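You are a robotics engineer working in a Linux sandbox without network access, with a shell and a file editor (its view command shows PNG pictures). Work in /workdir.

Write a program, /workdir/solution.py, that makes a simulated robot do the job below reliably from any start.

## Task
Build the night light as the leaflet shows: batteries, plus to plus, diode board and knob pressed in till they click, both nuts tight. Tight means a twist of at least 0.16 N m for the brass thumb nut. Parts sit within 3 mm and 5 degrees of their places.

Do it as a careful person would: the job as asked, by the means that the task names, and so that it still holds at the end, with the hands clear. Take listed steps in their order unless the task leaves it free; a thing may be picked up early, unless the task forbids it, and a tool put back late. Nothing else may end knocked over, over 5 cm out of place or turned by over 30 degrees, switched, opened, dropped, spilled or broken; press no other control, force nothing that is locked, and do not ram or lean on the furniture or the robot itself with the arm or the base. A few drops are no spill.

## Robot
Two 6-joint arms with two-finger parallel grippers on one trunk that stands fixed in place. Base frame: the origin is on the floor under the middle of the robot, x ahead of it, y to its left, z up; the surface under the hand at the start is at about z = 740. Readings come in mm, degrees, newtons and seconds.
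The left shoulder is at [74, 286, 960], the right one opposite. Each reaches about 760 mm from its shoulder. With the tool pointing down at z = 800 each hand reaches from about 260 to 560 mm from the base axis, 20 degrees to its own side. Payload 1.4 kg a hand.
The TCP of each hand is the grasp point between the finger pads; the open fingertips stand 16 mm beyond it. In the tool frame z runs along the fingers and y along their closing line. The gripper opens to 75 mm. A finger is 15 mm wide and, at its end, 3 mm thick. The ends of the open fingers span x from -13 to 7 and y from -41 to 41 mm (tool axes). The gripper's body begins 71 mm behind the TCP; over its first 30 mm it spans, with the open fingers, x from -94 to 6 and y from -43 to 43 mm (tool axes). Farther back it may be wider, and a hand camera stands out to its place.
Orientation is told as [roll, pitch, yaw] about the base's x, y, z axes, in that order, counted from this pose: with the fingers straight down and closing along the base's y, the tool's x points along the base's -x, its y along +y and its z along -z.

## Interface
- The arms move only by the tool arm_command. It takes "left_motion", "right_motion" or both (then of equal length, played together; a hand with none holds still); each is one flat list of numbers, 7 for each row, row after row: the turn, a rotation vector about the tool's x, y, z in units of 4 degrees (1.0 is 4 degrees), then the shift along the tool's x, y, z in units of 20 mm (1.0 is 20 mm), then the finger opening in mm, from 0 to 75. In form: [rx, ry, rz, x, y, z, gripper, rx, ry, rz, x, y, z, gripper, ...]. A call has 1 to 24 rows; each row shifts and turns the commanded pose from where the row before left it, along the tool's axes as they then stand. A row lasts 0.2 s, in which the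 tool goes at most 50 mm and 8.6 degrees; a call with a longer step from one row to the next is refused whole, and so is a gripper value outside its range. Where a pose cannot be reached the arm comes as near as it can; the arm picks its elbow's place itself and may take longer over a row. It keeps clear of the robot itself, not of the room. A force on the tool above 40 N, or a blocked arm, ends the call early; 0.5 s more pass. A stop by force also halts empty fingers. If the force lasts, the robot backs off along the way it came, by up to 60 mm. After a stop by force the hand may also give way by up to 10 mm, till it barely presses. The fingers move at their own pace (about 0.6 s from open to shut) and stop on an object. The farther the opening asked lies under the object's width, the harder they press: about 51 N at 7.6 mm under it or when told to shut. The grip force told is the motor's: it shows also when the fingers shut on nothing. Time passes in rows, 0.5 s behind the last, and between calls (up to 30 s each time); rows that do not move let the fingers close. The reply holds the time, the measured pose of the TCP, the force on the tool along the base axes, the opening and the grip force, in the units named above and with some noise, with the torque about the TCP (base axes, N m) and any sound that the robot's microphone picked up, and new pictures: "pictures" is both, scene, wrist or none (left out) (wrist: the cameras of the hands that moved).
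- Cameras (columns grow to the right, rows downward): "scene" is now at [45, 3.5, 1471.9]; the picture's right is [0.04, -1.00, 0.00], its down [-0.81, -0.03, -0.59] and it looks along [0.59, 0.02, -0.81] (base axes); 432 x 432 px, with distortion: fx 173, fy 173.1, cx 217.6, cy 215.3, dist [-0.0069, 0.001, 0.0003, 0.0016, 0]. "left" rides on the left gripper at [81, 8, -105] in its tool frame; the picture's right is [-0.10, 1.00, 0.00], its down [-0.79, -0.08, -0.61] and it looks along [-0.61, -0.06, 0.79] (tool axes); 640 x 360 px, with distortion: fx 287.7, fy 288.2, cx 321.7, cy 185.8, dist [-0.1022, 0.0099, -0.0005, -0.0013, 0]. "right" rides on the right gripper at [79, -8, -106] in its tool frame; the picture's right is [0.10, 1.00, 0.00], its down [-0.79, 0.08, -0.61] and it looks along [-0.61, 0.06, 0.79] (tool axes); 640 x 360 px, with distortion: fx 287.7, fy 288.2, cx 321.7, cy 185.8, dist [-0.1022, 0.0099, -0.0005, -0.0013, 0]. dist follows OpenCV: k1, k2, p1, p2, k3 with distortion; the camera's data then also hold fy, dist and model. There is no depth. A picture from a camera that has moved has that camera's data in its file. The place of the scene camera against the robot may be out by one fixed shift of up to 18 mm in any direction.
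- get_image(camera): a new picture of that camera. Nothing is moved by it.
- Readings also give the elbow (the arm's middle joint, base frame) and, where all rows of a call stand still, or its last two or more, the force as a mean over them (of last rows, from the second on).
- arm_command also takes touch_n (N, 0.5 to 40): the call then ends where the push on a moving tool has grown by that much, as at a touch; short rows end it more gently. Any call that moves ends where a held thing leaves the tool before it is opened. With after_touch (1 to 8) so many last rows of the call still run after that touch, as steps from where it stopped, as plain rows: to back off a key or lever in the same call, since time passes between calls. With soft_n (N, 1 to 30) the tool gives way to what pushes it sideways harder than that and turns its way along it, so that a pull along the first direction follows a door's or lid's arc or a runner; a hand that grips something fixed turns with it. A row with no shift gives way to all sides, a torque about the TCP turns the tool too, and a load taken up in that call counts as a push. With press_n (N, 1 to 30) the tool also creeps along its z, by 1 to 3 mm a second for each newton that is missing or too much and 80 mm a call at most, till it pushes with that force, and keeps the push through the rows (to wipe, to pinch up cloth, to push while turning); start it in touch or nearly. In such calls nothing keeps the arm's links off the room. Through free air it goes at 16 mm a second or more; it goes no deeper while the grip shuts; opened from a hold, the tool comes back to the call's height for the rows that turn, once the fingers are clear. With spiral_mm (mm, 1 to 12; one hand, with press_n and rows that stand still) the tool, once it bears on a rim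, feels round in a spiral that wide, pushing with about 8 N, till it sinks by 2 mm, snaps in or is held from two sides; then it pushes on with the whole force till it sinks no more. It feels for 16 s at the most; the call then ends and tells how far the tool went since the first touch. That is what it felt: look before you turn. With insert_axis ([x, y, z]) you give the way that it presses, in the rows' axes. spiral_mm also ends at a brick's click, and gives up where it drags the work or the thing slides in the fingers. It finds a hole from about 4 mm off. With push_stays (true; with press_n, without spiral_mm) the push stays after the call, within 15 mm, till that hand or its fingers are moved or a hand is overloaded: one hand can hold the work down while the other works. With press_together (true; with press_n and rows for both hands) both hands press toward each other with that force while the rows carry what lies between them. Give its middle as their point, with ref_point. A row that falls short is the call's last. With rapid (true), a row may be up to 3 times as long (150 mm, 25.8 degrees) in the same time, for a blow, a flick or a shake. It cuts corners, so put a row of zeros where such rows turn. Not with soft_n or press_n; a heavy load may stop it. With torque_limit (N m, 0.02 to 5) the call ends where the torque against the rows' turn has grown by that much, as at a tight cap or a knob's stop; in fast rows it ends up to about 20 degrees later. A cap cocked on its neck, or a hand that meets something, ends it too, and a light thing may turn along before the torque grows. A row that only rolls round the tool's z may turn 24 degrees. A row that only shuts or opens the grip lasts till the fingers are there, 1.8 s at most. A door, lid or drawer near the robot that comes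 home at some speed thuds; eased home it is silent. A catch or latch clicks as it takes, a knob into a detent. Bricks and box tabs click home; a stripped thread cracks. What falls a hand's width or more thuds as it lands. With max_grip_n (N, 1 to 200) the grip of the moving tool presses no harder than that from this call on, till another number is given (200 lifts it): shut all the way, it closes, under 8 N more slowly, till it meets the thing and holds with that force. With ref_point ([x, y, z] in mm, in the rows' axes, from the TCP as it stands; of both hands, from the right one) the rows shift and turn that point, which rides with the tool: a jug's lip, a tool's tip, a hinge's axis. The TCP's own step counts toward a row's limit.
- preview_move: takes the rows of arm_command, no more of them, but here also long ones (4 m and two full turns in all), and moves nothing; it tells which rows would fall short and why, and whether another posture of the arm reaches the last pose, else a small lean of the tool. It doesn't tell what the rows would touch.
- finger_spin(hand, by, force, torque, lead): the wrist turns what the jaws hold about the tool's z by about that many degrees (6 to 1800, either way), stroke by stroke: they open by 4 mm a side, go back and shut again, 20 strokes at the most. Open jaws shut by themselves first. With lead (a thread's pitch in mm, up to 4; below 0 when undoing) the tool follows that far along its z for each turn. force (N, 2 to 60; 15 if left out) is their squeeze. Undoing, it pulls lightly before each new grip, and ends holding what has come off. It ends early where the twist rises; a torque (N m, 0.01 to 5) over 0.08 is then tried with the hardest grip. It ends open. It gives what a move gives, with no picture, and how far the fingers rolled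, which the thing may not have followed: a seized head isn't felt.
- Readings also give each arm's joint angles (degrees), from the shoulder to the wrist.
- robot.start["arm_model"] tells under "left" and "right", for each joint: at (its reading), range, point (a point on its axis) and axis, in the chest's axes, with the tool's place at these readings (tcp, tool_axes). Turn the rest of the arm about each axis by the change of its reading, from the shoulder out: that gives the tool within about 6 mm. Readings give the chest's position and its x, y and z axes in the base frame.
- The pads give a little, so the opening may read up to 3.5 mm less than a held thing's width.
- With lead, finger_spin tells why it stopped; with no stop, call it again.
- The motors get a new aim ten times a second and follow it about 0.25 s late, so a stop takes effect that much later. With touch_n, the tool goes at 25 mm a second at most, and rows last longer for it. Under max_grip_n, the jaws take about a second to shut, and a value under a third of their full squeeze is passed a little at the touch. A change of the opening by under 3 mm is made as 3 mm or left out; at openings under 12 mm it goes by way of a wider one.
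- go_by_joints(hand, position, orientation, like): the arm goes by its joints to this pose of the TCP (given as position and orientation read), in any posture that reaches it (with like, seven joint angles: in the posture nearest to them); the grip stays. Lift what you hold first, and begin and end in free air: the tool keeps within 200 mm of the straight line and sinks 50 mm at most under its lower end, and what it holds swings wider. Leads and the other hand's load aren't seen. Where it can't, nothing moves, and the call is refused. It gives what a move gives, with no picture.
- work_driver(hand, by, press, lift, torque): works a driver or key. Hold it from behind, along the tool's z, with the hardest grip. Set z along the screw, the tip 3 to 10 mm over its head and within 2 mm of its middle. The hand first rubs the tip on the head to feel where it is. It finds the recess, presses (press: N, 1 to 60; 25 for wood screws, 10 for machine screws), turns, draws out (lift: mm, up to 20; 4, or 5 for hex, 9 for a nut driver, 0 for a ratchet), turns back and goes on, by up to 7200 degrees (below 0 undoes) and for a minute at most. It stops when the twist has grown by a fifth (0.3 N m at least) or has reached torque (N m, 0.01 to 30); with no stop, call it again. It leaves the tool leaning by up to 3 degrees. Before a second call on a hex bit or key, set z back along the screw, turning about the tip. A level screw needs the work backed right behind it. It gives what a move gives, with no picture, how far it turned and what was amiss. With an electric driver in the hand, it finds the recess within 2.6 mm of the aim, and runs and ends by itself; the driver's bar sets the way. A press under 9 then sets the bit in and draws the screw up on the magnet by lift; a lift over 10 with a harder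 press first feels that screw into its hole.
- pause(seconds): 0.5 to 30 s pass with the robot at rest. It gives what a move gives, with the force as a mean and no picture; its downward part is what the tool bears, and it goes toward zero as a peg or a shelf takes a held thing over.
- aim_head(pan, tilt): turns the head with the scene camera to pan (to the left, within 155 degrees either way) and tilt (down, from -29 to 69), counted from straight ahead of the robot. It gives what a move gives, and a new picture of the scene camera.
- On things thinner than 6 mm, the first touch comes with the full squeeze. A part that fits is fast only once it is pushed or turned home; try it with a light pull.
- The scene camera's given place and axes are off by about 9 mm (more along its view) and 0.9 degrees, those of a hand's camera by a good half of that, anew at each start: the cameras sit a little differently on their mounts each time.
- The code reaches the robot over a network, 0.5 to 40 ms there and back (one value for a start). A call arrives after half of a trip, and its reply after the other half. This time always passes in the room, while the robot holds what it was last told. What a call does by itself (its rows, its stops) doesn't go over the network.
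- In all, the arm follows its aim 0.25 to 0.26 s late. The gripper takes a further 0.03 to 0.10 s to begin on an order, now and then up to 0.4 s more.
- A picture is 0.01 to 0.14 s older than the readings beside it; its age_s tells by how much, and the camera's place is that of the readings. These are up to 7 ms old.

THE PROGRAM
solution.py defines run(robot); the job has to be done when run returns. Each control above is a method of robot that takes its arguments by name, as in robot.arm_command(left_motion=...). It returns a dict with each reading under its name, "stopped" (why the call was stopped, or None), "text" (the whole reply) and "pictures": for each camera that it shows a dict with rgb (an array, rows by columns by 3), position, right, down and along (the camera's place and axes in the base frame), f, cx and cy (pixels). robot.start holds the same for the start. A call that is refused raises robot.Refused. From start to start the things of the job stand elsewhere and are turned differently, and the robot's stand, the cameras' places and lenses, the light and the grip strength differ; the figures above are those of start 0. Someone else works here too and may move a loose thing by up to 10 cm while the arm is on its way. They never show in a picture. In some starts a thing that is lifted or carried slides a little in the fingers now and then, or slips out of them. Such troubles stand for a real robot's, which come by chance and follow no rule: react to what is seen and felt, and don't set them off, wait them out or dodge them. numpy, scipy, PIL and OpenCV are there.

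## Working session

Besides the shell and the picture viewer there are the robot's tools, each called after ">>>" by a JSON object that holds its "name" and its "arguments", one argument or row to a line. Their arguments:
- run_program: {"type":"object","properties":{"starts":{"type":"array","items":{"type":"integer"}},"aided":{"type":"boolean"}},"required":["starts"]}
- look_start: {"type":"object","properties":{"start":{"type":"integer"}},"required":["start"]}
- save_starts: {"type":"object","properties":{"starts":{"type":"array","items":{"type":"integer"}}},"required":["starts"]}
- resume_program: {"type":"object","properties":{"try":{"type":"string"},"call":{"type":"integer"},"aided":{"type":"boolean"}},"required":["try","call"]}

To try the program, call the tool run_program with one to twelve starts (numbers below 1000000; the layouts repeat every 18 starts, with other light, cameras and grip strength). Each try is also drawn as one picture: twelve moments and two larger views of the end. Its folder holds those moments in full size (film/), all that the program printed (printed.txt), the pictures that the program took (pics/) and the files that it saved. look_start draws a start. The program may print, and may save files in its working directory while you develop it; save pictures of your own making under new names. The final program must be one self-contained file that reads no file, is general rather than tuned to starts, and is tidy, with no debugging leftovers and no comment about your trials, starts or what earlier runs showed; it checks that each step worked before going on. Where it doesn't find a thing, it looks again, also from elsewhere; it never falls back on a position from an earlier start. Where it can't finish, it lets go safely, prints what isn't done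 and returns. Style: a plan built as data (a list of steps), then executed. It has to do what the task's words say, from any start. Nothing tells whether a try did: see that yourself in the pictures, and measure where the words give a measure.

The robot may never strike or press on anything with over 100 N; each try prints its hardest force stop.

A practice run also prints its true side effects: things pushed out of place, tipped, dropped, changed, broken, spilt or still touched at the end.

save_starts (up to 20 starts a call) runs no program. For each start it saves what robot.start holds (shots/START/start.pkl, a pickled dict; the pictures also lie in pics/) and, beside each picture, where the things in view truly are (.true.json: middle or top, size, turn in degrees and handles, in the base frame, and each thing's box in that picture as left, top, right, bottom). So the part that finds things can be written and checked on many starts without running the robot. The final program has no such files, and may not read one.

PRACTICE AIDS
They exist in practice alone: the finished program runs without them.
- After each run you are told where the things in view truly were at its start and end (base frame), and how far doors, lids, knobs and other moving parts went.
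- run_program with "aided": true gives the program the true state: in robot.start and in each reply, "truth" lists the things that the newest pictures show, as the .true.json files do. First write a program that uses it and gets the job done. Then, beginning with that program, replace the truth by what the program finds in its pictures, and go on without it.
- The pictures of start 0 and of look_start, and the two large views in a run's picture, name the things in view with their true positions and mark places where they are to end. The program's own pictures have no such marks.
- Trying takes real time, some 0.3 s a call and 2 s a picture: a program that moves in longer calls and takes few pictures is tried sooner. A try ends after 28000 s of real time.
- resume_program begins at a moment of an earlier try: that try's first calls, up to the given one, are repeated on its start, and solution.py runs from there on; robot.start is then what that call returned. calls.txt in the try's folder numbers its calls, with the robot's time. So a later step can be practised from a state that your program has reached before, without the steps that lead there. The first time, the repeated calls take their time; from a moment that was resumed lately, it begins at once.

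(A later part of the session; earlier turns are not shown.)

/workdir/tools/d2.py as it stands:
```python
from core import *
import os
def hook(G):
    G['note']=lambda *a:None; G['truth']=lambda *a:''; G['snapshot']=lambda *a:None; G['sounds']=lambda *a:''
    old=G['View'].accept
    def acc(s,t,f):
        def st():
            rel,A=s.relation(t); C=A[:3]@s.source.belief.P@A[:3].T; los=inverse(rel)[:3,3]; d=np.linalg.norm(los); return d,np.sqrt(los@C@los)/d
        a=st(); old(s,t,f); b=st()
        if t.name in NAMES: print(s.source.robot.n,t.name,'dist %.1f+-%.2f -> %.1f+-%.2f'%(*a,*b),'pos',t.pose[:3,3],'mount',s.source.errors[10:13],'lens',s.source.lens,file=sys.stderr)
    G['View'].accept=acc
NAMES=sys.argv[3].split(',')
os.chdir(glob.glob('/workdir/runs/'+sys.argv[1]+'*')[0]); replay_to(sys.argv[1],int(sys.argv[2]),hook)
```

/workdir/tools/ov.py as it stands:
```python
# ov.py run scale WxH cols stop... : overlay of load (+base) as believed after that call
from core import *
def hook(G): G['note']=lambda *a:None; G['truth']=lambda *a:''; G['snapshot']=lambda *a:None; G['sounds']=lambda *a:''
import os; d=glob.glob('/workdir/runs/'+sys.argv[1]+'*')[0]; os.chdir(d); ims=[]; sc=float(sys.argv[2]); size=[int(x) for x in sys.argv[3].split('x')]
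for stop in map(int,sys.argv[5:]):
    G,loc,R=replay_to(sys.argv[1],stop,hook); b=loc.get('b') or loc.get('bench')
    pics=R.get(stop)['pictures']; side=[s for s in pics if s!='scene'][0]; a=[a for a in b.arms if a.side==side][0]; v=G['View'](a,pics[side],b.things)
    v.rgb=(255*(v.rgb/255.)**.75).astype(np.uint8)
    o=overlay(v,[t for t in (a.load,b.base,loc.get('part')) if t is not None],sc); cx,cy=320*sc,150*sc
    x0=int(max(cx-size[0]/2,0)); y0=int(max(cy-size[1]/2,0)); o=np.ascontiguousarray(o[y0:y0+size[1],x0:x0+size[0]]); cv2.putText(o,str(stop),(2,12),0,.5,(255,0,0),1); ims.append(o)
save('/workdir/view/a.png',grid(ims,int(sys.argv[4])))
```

>>> {"name": "run_program", "arguments": {
  "starts": [17,35,53],
  "aided": true
}}

```text
start 17: the program ran to its end; ended at 143 s after 115 calls; force stops 0; side effects: none; picture: runs/022_start17/film.png
truly, at the start (base frame, mm): night light base middle [366.0, -11.0, 769.0], turned 167.0 degrees; walnut frame middle [306.0, 451.0, 755.0], turned -86.0 degrees; white acrylic frame middle [503.0, 332.0, 761.0], turned -97.0 degrees; slotted top plate middle [414.0, 343.0, 761.0], turned -97.0 degrees; orange acrylic pane middle [432.0, -261.0, 775.0], turned -87.0 degrees; green acrylic pane middle [514.0, -385.0, 793.0], turned -87.0 degrees; blue acrylic pane middle [507.0, -257.0, 810.0], turned -87.0 degrees; diode board middle [329.0, -362.0, 751.0], turned 81.0 degrees; dimmer knob middle [336.0, -151.0, 747.0], turned -100.0 degrees; blue battery middle [399.0, -223.0, 753.0], turned 101.0 degrees; blue battery middle [269.0, -157.0, 747.0], turned -148.0 degrees; brass thumb nut middle [233.0, -311.0, 747.0], turned 168.0 degrees; brass thumb nut middle [244.0, -435.0, 747.0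], turned 56.0 degrees; pane parts board middle [416.0, -328.0, 750.0], turned -87.0 degrees; frame parts board middle [414.0, 343.0, 748.0], turned -97.0 degrees
truly, at the end (base frame, mm): night light base middle [366.0, -11.0, 769.0], turned 167.0 degrees; walnut frame middle [306.0, 451.0, 755.0], turned -86.0 degrees; white acrylic frame middle [503.0, 332.0, 761.0], turned -97.0 degrees; slotted top plate middle [414.0, 343.0, 761.0], turned -97.0 degrees; orange acrylic pane middle [432.0, -261.0, 775.0], turned -87.0 degrees; green acrylic pane middle [514.0, -385.0, 793.0], turned -87.0 degrees; blue acrylic pane middle [507.0, -257.0, 810.0], turned -87.0 degrees; dimmer knob middle [336.0, -151.0, 747.0], turned -100.0 degrees; blue battery middle [429.0, -14.0, 769.0], turned 168.0 degrees; blue battery middle [424.0, -36.0, 769.0], turned 167.0 degrees; brass thumb nut middle [233.0, -311.0, 747.0], turned 168.0 degrees; frame parts board middle [414.0, 343.0, 748.0], turned -97.0 degrees; night light leaflet middle [705.0, 116.0, 873.0], turned -92.0 degrees; pane parts board middle [416.0, -328.0, 750.0], turned -87.0 degrees
right [ 1.09 -1.33  0.92 -2.22  1.41 -1.41  0.07  0.1   0.79  0.49  2.94 -1.43  9.61 -0.16 -0.07  0.41 -0.01 -0.44  0.21]

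start 35: the program ran to its end; ended at 343 s after 261 calls; force stops 0; side effects: light frame2 is still touched; picture: runs/022_start35/film.png
truly, at the start (base frame, mm): night light base middle [366.0, -11.0, 769.0], turned 167.0 degrees; walnut frame middle [306.0, 451.0, 755.0], turned -86.0 degrees; white acrylic frame middle [503.0, 332.0, 761.0], turned -97.0 degrees; slotted top plate middle [414.0, 343.0, 761.0], turned -97.0 degrees; orange acrylic pane middle [432.0, -261.0, 775.0], turned -87.0 degrees; green acrylic pane middle [514.0, -385.0, 793.0], turned -87.0 degrees; blue acrylic pane middle [507.0, -257.0, 810.0], turned -87.0 degrees; diode board middle [329.0, -362.0, 751.0], turned 81.0 degrees; dimmer knob middle [336.0, -151.0, 747.0], turned -100.0 degrees; blue battery middle [399.0, -223.0, 753.0], turned 101.0 degrees; blue battery middle [269.0, -157.0, 747.0], turned -148.0 degrees; brass thumb nut middle [233.0, -311.0, 747.0], turned 168.0 degrees; brass thumb nut middle [244.0, -435.0, 747.0], turned 56.0 degrees; frame parts board middle [414.0, 343.0, 748.0], turned -97.0 degrees; pane parts board middle [416.0, -328.0, 750.0], turned -87.0 degrees
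truly, at the end (base frame, mm): night light base middle [366.0, -11.0, 769.0], turned 167.0 degrees; walnut frame middle [367.0, -11.0, 763.0], turned 167.0 degrees; white acrylic frame middle [371.0, -13.0, 810.0], turned 168.0 degrees; slotted top plate middle [414.0, 343.0, 761.0], turned -97.0 degrees; orange acrylic pane middle [432.0, -261.0, 775.0], turned -87.0 degrees; green acrylic pane middle [514.0, -385.0, 793.0], turned -87.0 degrees; blue acrylic pane middle [507.0, -257.0, 810.0], turned -87.0 degrees; diode board middle [329.0, -362.0, 751.0], turned 81.0 degrees; dimmer knob middle [336.0, -151.0, 747.0], turned -100.0 degrees; blue battery middle [399.0, -223.0, 753.0], turned 101.0 degrees; blue battery middle [269.0, -157.0, 747.0], turned -148.0 degrees; brass thumb nut middle [233.0, -311.0, 747.0], turned 168.0 degrees; brass thumb nut middle [244.0, -435.0, 747.0], turned 56.0 degrees; pane parts board middle [416.0, -328.0, 750.0], turned -87.0 degrees; frame parts board middle [414.0, 343.0, 748.0], turned -97.0 degrees; night light leaflet middle [705.0, 116.0, 873.0], turned -92.0 degrees
left [ 0.54 -0.75  0.08 -0.78  1.71 -0.95  0.07  0.1   0.8   0.51  2.59  1.51 -2.34 -0.02 -0.18 -0.36 -0.11 -0.26  0.31]
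right [ 1.1  -1.09  0.6  -1.97  1.4  -1.9   0.06  0.1   0.77  0.52 -0.88 -2.29  4.35  0.44 -0.07 -0.02 -0.1  -0.37  0.9 ]
TROUBLE the white frame does not find its way into its place

start 53: the program ran to its end; ended at 234 s after 142 calls; force stops 0; side effects: none; picture: runs/022_start53/film.png
truly, at the start (base frame, mm): night light base middle [366.0, -11.0, 769.0], turned 167.0 degrees; walnut frame middle [306.0, 451.0, 755.0], turned -86.0 degrees; white acrylic frame middle [503.0, 332.0, 761.0], turned -97.0 degrees; slotted top plate middle [414.0, 343.0, 761.0], turned -97.0 degrees; orange acrylic pane middle [432.0, -261.0, 775.0], turned -87.0 degrees; green acrylic pane middle [514.0, -385.0, 793.0], turned -87.0 degrees; blue acrylic pane middle [507.0, -257.0, 810.0], turned -87.0 degrees; diode board middle [329.0, -362.0, 751.0], turned 81.0 degrees; dimmer knob middle [336.0, -151.0, 747.0], turned -100.0 degrees; blue battery middle [399.0, -223.0, 753.0], turned 101.0 degrees; blue battery middle [269.0, -157.0, 747.0], turned -148.0 degrees; brass thumb nut middle [233.0, -311.0, 747.0], turned 168.0 degrees; brass thumb nut middle [244.0, -435.0, 747.0], turned 56.0 degrees; pane parts board middle [416.0, -328.0, 750.0], turned -87.0 degrees; frame parts board middle [414.0, 343.0, 748.0], turned -97.0 degrees
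truly, at the end (base frame, mm): night light base middle [366.0, -11.0, 769.0], turned 167.0 degrees; walnut frame middle [367.0, -11.0, 763.0], turned 168.0 degrees; white acrylic frame middle [367.0, -11.0, 773.0], turned 167.0 degrees; slotted top plate middle [367.0, -12.0, 783.0], turned 167.0 degrees; orange acrylic pane middle [331.0, 13.0, 799.0], turned 167.0 degrees; green acrylic pane middle [514.0, -385.0, 793.0], turned -87.0 degrees; blue acrylic pane middle [507.0, -257.0, 810.0], turned -87.0 degrees; diode board middle [329.0, -362.0, 751.0], turned 81.0 degrees; dimmer knob middle [336.0, -151.0, 747.0], turned -100.0 degrees; blue battery middle [399.0, -223.0, 753.0], turned 101.0 degrees; blue battery middle [269.0, -157.0, 747.0], turned -148.0 degrees; brass thumb nut middle [233.0, -311.0, 747.0], turned 168.0 degrees; frame parts board middle [414.0, 343.0, 748.0], turned -97.0 degrees; pane parts board middle [416.0, -328.0, 750.0], turned -87.0 degrees; night light leaflet middle [705.0, 116.0, 873.0], turned -92.0 degrees
left [ 0.42 -0.28 -0.14 -0.33  1.58 -1.29  0.05  0.06  0.89  0.5   1.78 -1.59 -1.82  0.55  0.23  0.49 -0.12 -0.58  1.  ]
right [ 1.16 -1.14  0.54 -1.86  1.32 -1.37  0.06  0.11  0.8   0.5  -3.79 -0.94  0.67 -0.07 -0.35 -0.1  -0.08 -0.22  0.61]
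```

```bash
cd /workdir; for s in 17 35 53; do echo "#### $s"; cut -c1-150 runs/022_start$s/notes.txt | grep -v "True.*slip 0$\|steer" | head -70; done
```

```text
#### 17
== click_in battery
  battery: right cost 2.0 final True gap 8.0 tool [-11.65  -0.    13.75  15.69  -0.   179.32] goal [424.84 -35.34 768.18   0.01  -0.   167.49]
    grasp err [ 0.21 -0.1   0.9   0.09  0.34  0.32]
    in hand [-0.2   0.03 -1.06 -0.13  0.61 -0.61] 13.2 [-0.2, 0.0, -2.3]
    hover [-1.8  -1.57 16.05] 5.748266164592451
    sunk [0.29 0.79 6.77] -3.5250791896539795 [-2.0, -0.5, 1.1]
    landed 0 [0.29 0.79 6.77] -3.5250791896539795 TRUE [-62.36  12.29  33.  ] yaw 0.0 tilt 2 base [366.0, -11.0, 769.0] 167.0
    press 4 [-1.7, -0.2, 3.5] [435.46 -38.31 786.26] []
    press 8 [-2.7, 0.3, 6.0] [435.39 -38.19 779.73] ['heard: snap']
  pressed [-0.3   0.39 -0.15] TRUE [-62.14  11.31  26.  ] yaw 0.0 tilt 2 base [366.0, -11.0, 769.0] 167.0
  left [-0.07  0.26  0.1 ] 0.01981412327694458 TRUE [-62.14  11.31  26.  ] yaw 0.0 tilt 2 base [366.0, -11.0, 769.0] 167.0
SNAP 40 click_in 54.6
== click_in battery
  battery: right cost 14.9 final True gap 3.2 tool [ 17.17  -0.    14.18  31.26  -0.   177.27] goal [429.9  -12.36 768.18   0.02  -0.02 167.58]
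    grasp err [-0.21 -1.41 -0.92  0.27  0.   -0.44]
    in hand [-0.86  0.04  0.47  0.22  0.79  0.78] 13.0 [-0.5, 0.0, -2.6]
    hover [-1.32 -2.02 15.91] 5.613523588934299
    sunk [-0.3  -0.47 10.85] 0.5477546571142966 [-1.9, -1.4, 3.9]
    rubbed [-0.17 -0.28 10.38] 0.0834501438115467 [-3.0, -0.2, 5.3]
    rubbed [ 0.06  0.21 10.36] 0.060357548403317196 [-2.5, -0.8, 5.7]
    landed 0 [ 0.06  0.21 10.36] 0.060357548403317196 TRUE [-63.78 -12.67  36.  ] yaw 2.0 tilt 5 base [366.0, -11.0, 769.0] 167.0
    hover [-1.25 -1.36 15.79] 5.486326530384076
    sunk [-0.05  0.36 10.26] -0.04466151715655542 [-2.7, -1.8, 1.6]
    rubbed [ 0.15  0.52 10.  ] -0.2968246386764122 [-2.0, -0.9, 5.7]
    rubbed [0.11 0.49 9.91] -0.38855872469844144 [-1.7, -0.7, 5.6]
    landed 1 [0.11 0.49 9.91] -0.38855872469844144 TRUE [-64.23 -10.72  36.  ] yaw 2.0 tilt 5 base [366.0, -11.0, 769.0] 167.0
    hover [-2.21 -4.07 23.55] 13.253332390537707
    sunk [ 0.8  -0.27 11.39] 1.0939018960251587 [-3.1, -2.4, 0.6]
    rubbed [1.18 1.07 7.24] -3.0600379518637055 [-1.9, -1.4, 1.8]
    landed 2 [1.18 1.07 7.24] -3.0600379518637055 TRUE [-62.06 -11.25  32.  ] yaw 1.0 tilt 5 base [366.0, -11.0, 769.0] 167.0
    press 4 [-3.9, -1.9, 2.4] [410.35 -10.1  790.11] []
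    press 8 [-1.7, -1.3, 5.2] [409.47 -10.12 787.9 ] []
    press 12 [-1.5, -0.4, 8.9] [408.19 -10.72 782.76] ['heard: snap']
    [112] battery None None
  pressed [0.92 0.48 0.78] TRUE [-62.06 -11.25  26.  ] yaw 1.0 tilt 5 base [366.0, -11.0, 769.0] 167.0
    [115] battery True 0.75/48/2.2 slip 0.25
  left [0.52 0.44 0.93] 1.778995667850223 TRUE [-62.06 -11.25  26.  ] yaw 1.0 tilt 6 base [366.0, -11.0, 769.0] 167.0
SNAP 115 click_in 142.8
#### 35
== stack walnut frame
  walnut frame: left cost 1.4 final True gap 8.0 tool [ 53.5   0.   18.3   0.   -0.  180. ] goal [366.82 -10.95 757.55   0.02  -0.01 167.67]
    grasp err [-1.24 -1.15  0.4   0.32 -0.41  0.17]
    in hand [ 1.45  0.09 -0.43 -0.04  0.34 -0.11] 56.9 [0.5, -0.8, -2.6]
    [19] walnut frame True 0.70/156/1.0 slip 1
    hover [-2.02  1.67 44.39] 6.935297082659872
    sunk [ 0.41 -0.02 36.56] -0.8919406017802203 [-0.7, 1.0, 1.7]
    rubbed [ 1.84 -0.53 29.72] -7.733020489731306 [0.8, 0.1, 0.3]
    landed 0 [ 1.84 -0.53 29.72] -7.733020489731306 TRUE [ 0.  0. 51.] yaw 1.0 tilt 2 base [366.0, -11.0, 769.0] 167.0
    lowered [ 0.14  0.88 13.01] [-0.2, 0.1, 1.5]
    lowered [ 0.42  1.08 -0.79] [0.1, -0.6, 2.4]
    [43] walnut frame False None
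  left [0. 0. 0.] 0.0 TRUE [-0.97 -0.22 20.  ] yaw 0.0 tilt 0 base [366.0, -11.0, 769.0] 167.0
SNAP 43 stack 81.4
== stack white frame
  white frame: left cost 1.4 final True gap 8.0 tool [ 53.5   0.   18.3   0.   -0.  180. ] goal [365.77 -11.38 767.55   0.03   0.01 167.48]
    grasp err [-0.56  0.59 -0.   -0.1   0.04  0.11]
    in hand [ 0.73  0.23  0.05  0.39  0.02 -0.  ] 57.0 [0.5, 0.4, -2.9]
    [51] base True 0.75/70/2.5 slip 0.25
    hover [-1.98  0.73 31.24] 3.7858933590518937
    sunk [-1.96  0.83 29.93] 2.476110815674584 [-2.2, 0.7, 2.7]
    rubbed [-1.67  0.67 29.23] 1.7795332622215447 [-2.6, 0.8, 5.0]
    rubbed [-1.57  0.65 29.29] 1.843059097690226 [-1.5, 1.8, 5.6]
    landed 0 [-1.57  0.65 29.29] 1.843059097690226 TRUE [-4.35  1.05 58.  ] yaw 0.0 tilt 0 base [366.0, -11.0, 769.0] 167.0
    hover [-0.75  0.66 30.26] 2.809969192551417
    sunk [-0.38  0.91 29.54] 2.092834069687566 [-0.2, 1.0, 2.8]
    rubbed [ 0.09  0.85 29.15] 1.695059918097055 [-1.5, 1.7, 6.4]
    rubbed [ 0.04  0.63 29.14] 1.6897460390708794 [-0.4, 1.4, 6.7]
    landed 1 [ 0.04  0.63 29.14] 1.6897460390708794 TRUE [-3.37  1.27 58.  ] yaw 0.0 tilt 0 base [366.0, -11.0, 769.0] 167.0
    hover [-0.48  0.68 30.59] 3.138194790396934
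    sunk [ 0.39  0.71 29.61] 2.1647614390758427 [-0.6, 0.5, 2.8]
    rubbed [ 0.68  0.95 29.42] 1.9718246270822384 [0.7, 0.6, 7.9]
    rubbed [ 0.89  1.   29.52] 2.067023056342915 [0.6, 1.4, 6.6]
    landed 2 [ 0.89  1.   29.52] 2.067023056342915 TRUE [-2.4  1.5 58. ] yaw 0.0 tilt 0 base [366.0, -11.0, 769.0] 167.0
    [129] base True 0.81/98/2.8 slip 1
    [133] base True 0.76/65/1.8 slip 0.25
    hover [-2.06  0.45 30.8 ] 3.346412641067328
    sunk [-1.55 -0.12 29.37] 1.9231837441581057 [-1.3, 0.5, 3.1]
    rubbed [-1.31 -0.03 29.08] 1.633635546734805 [-0.2, 0.7, 6.3]
    rubbed [-1.05  0.23 29.08] 1.6331891337570106 [0.0, 0.5, 6.6]
    landed 3 [-1.05  0.23 29.08] 1.6331891337570106 TRUE [-3.37  1.27 58.  ] yaw 0.0 tilt 0 base [366.0, -11.0, 769.0] 167.0
    hover [-1.25  1.69 31.79] 4.339227102595256
    sunk [-0.43  1.34 29.73] 2.2756821523222435 [-0.8, 1.6, 4.6]
    rubbed [-0.11  1.43 29.53] 2.0777712705641953 [1.2, -1.0, 7.0]
    rubbed [ 0.12  1.76 29.32] 1.8743521956790765 [0.5, 0.5, 7.7]
    landed 4 [ 0.12  1.76 29.32] 1.8743521956790765 TRUE [-2.4  1.5 58. ] yaw 0.0 tilt 0 base [366.0, -11.0, 769.0] 167.0
    hover [-2.79  1.2  35.76] 8.310516802208895
    sunk [-0.58  0.2  29.98] 2.527188334867784 [-0.8, 0.7, 3.6]
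    rubbed [-0.19  0.29 29.58] 2.134607339359146 [-0.2, 1.0, 7.1]
    rubbed [-0.02  0.44 29.65] 2.2016804443491047 [0.3, 0.6, 9.1]
    landed 5 [-0.02  0.44 29.65] 2.2016804443491047 TRUE [-3.15  0.3  58.  ] yaw 1.0 tilt 0 base [366.0, -11.0, 769.0] 167.0
    hover [-1.2   0.9  31.67] 4.2166854388578905
    sunk [-0.66  0.95 29.84] 2.3945382676990867 [-1.4, 2.5, 3.5]
    rubbed [-0.31  0.25 29.46] 2.005156575091629 [-1.5, 2.3, 5.9]
    rubbed [-0.63 -0.23 29.45] 2.0024819987479496 [-0.8, 0.9, 6.6]
    landed 6 [-0.63 -0.23 29.45] 2.0024819987479496 TRUE [-3.37  1.27 58.  ] yaw 0.0 tilt 0 base [366.0, -11.0, 769.0] 167.0
    [213] base True 0.90/63/0.9 slip 1
    hover [ 0.34  1.22 31.53] 4.080015441045358
    sunk [ 1.05  1.54 29.41] 1.9648983280540016 [-2.0, 3.5, 3.3]
    rubbed [ 0.97  1.53 29.2 ] 1.7531806724105046 [-1.2, 0.4, 6.3]
    rubbed [ 1.12  1.88 29.2 ] 1.749262250285934 [0.1, 3.0, 4.8]
    landed 7 [ 1.12  1.88 29.2 ] 1.749262250285934 TRUE [-2.85  3.45 58.  ] yaw 0.0 tilt 0 base [366.0, -11.0, 769.0] 167.0
    hover [-3.91  1.46 34.04] 6.593895873312476
    sunk [-2.41  0.24 29.85] 2.3975713864928103 [-2.1, 1.1, 2.6]
    rubbed [-1.84  0.66 29.55] 2.0962409373156525 [-1.1, 1.1, 5.9]
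    rubbed [-1.91  0.63 29.26] 1.8119135809508826 [-2.4, 2.6, 5.4]
    landed 8 [-1.91  0.63 29.26] 1.8119135809508826 TRUE [-5.32  0.82 58.  ] yaw 1.0 tilt 1 base [366.0, -11.0, 769.0] 167.0
TROUBLE the white frame does not find its way into its place
END the white frame does not find its way into its place
#### 53
== stack walnut frame
  walnut frame: left cost 1.4 final True gap 8.0 tool [ 53.5   0.   18.3   0.   -0.  180. ] goal [366.9  -10.53 757.53   0.03   0.03 167.26]
    grasp err [ 0.46  0.17  0.82 -0.02 -0.05  0.02]
    in hand [-1.16 -0.07 -0.62 -0.5  -0.18  0.23] 56.9 [1.3, -0.8, -2.9]
    hover [-1.66  1.49 43.7 ] 6.2484314043882705
    sunk [ 0.63  0.09 36.36] -1.0924637730854556 [-2.9, 1.6, 1.3]
    rubbed [ 2.62 -0.89 28.1 ] -9.35115040369772 [0.7, -0.3, 1.0]
    landed 0 [ 2.62 -0.89 28.1 ] -9.35115040369772 TRUE [ 0.22 -0.97 48.  ] yaw 0.0 tilt 1 base [366.0, -11.0, 769.0] 167.0
    lowered [0.6  0.43 8.95] [-0.8, -1.4, 1.5]
    lowered [0.67 0.62 0.68] [-0.5, -0.5, 4.5]
    [46] walnut frame False None
  left [ 0. -0.  0.] 1.7075472925031877e-06 TRUE [-0.97 -0.22 20.  ] yaw 1.0 tilt 0 base [366.0, -11.0, 769.0] 167.0
SNAP 46 stack 91.8
== stack white frame
  white frame: left cost 1.4 final True gap 8.0 tool [ 53.5   0.   18.3   0.   -0.  180. ] goal [365.24 -10.7  767.55   0.03   0.03 167.2 ]
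    grasp err [-1.04 -1.   -0.4   0.1   0.14 -0.08]
    in hand [ 0.91  0.05  0.62 -0.33 -0.67 -0.41] 56.9 [-0.4, -0.5, -2.3]
    hover [-1.28  0.85 32.89] 5.436603934778418
    sunk [ 0.74 -0.35 26.65] -0.798078613823467 [-0.2, 0.4, 0.5]
    rubbed [ 2.06 -1.36 19.02] -8.431803151212879 [-0.4, -1.3, 1.1]
    landed 0 [ 2.06 -1.36 19.02] -8.431803151212879 TRUE [ 0.  0. 47.] yaw 0.0 tilt 1 base [366.0, -11.0, 769.0] 167.0
    lowered [ 0.39 -0.36  2.43] [-1.1, -0.6, 1.1]
    lowered [0.38 0.44 1.42] [0.2, -0.5, 5.0]
    lowered [0.45 0.56 1.42] [0.8, -0.1, 6.4]
    lowered [0.23 0.11 1.42] [-0.6, -1.3, 6.5]
    [88] white frame True 0.87/186/0.5 slip 1
  left [-0.24 -0.57  3.12] 1.7494780512474255 TRUE [-0.97 -0.22 30.  ] yaw 0.0 tilt 0 base [366.0, -11.0, 769.0] 167.0
SNAP 88 stack 147.5
== stack top plate
  top plate: left cost 1.9 final True gap 8.0 tool [ 53.5   0.   18.3   0.   -0.  180. ] goal [364.7  -11.2  777.62   0.05   0.05 167.08]
    grasp err [-0.75  0.87  0.26 -0.01  0.12 -0.14]
    in hand [ 0.4  -0.13  0.27 -0.53 -0.27  0.45] 57.2 [-0.3, 0.2, -3.3]
    hover [-2.41  1.55 27.24] 6.787505176579998
    sunk [-0.09  0.25 19.8 ] -0.6526773950787401 [0.2, 0.8, -0.1]
    rubbed [ 1.71 -0.9  11.44] -9.01077278296043 [-0.5, 0.3, 0.3]
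    landed 0 [ 1.71 -0.9  11.44] -9.01077278296043 TRUE [ 0.22 -0.97 51.  ] yaw 0.0 tilt 1 base [366.0, -11.0, 769.0] 167.0
    lowered [-0.22  0.45  0.4 ] [0.5, -0.7, 4.2]
  left [-0.14 -0.11  0.26] 0.21664176650033903 TRUE [-0.97 -0.22 40.  ] yaw 0.0 tilt 0 base [366.0, -11.0, 769.0] 167.0
SNAP 108 stack 182.6
== pane orange pane
  orange pane: right cost 0.0 final True gap 8.0 tool [ -1.5   0.   58.3   0.   -0.  180. ] goal [329.17  13.25 769.78   0.06   0.06 167.04]
    grasp err [-1.2   0.21 -0.19  0.02 -0.16 -0.01]
    in hand [ 1.05 -0.16  0.03 -0.23  0.38  0.13] 3.2 [-0.5, 0.1, -2.4]
    hover [-1.18 -2.57 24.36] 6.362972170770448
    sunk [ 1.2   0.29 15.16] -2.8377434994641106 [-1.8, -1.1, 0.8]
    rubbed [1.15 0.84 4.55] -13.453611658830752 [-1.3, -0.6, 0.4]
    landed 0 [1.15 0.84 4.55] -13.453611658830752 TRUE [ 38.53 -15.74  59.  ] yaw 0.0 tilt 1 base [366.0, -11.0, 769.0] 167.0
    lowered [0.31 0.06 1.5 ] [2.9, 4.7, 2.3]
    lowered [0.51 0.07 1.09] [1.9, 3.1, 5.1]
    lowered [0.7  0.16 0.8 ] [0.6, 0.0, 6.2]
  left [-0.2  -0.05 -0.01] 0.06537394641838236 TRUE [ 39.5  -15.51  56.  ] yaw 0.0 tilt 0 base [366.0, -11.0, 769.0] 167.0
SNAP 142 pane 233.6
```

```bash
cd /workdir
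sed -i "s/G\['truth'\]=lambda \*a:''; /G['truth']=TR; /" tools/ov.py tools/d2.py; sed -i "s/^from core import \*/from core import *\ndef TR(b,a,p):\n    if b.robot.log[1][2].get('truth',1) and 'truth' in b.robot.start and not a.reply.get('pictures'): a.play([a.command],picture=True)\n    return ''/" tools/ov.py tools/d2.py; grep -n "\[4[3-9]\]\|\[5[0-9]\]" runs/022_start35/notes.txt; python3 tools/ov.py 022_start35 2.5 600x750 2 49 51
```

```text
26:    [43] base True 0.84/140/3.2 slip 0
27:    [43] walnut frame False None
32:    [44] white frame True 0.99/257/2.1 slip 0
33:    [45] white frame True 0.98/200/1.8 slip 0
36:    [50] white frame True 0.79/128/1.0 slip 0
38:    [51] base True 0.75/70/2.5 slip 0.25
39:    [51] white frame True 0.91/144/1.5 slip 0
40:    [53] base True 0.83/64/2.1 slip 0
41:    [53] white frame True 0.88/131/2.4 slip 0Traceback (most recent call last):
  File "/workdir/tools/ov.py", line 10, in <module>
    pics=R.get(stop)['pictures']; side=[s for s in pics if s!='scene'][0]; a=[a for a in b.arms if a.side==side][0]; v=G['View'](a,pics[side],b.things)
                                       ~~~~~~~~~~~~~~~~~~~~~~~~~~~~~~~^^^
IndexError: list index out of range
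```

View /workdir/view/a.png

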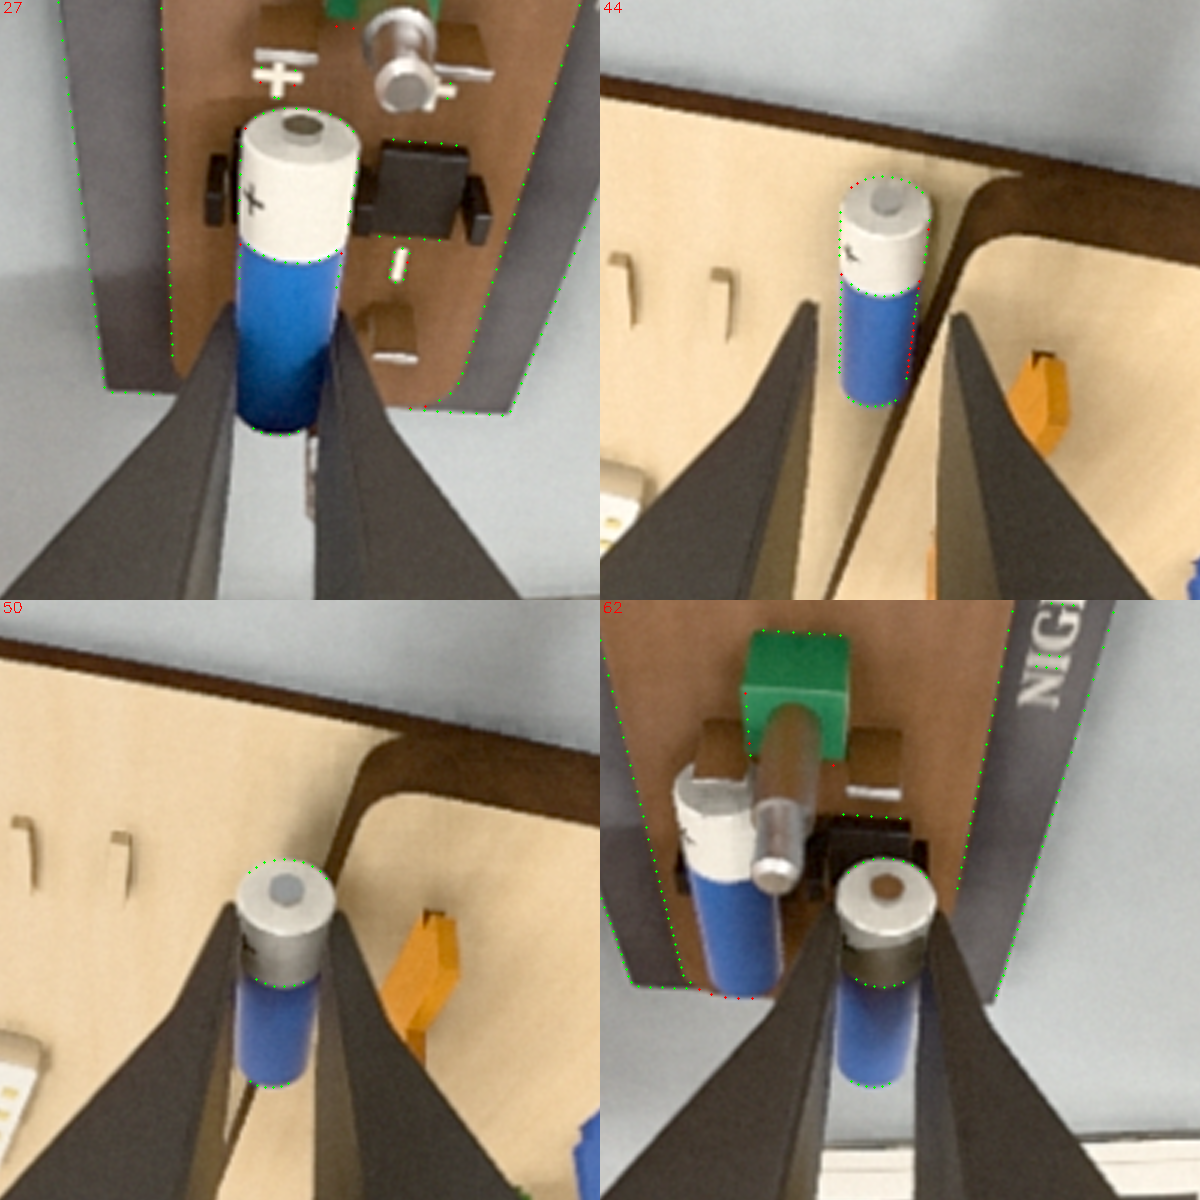

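```bash
cd /workdir; python3 tools/ov.py 022_start35 2.5 500x750 3 43 50 53
```

```text
(no output)
```

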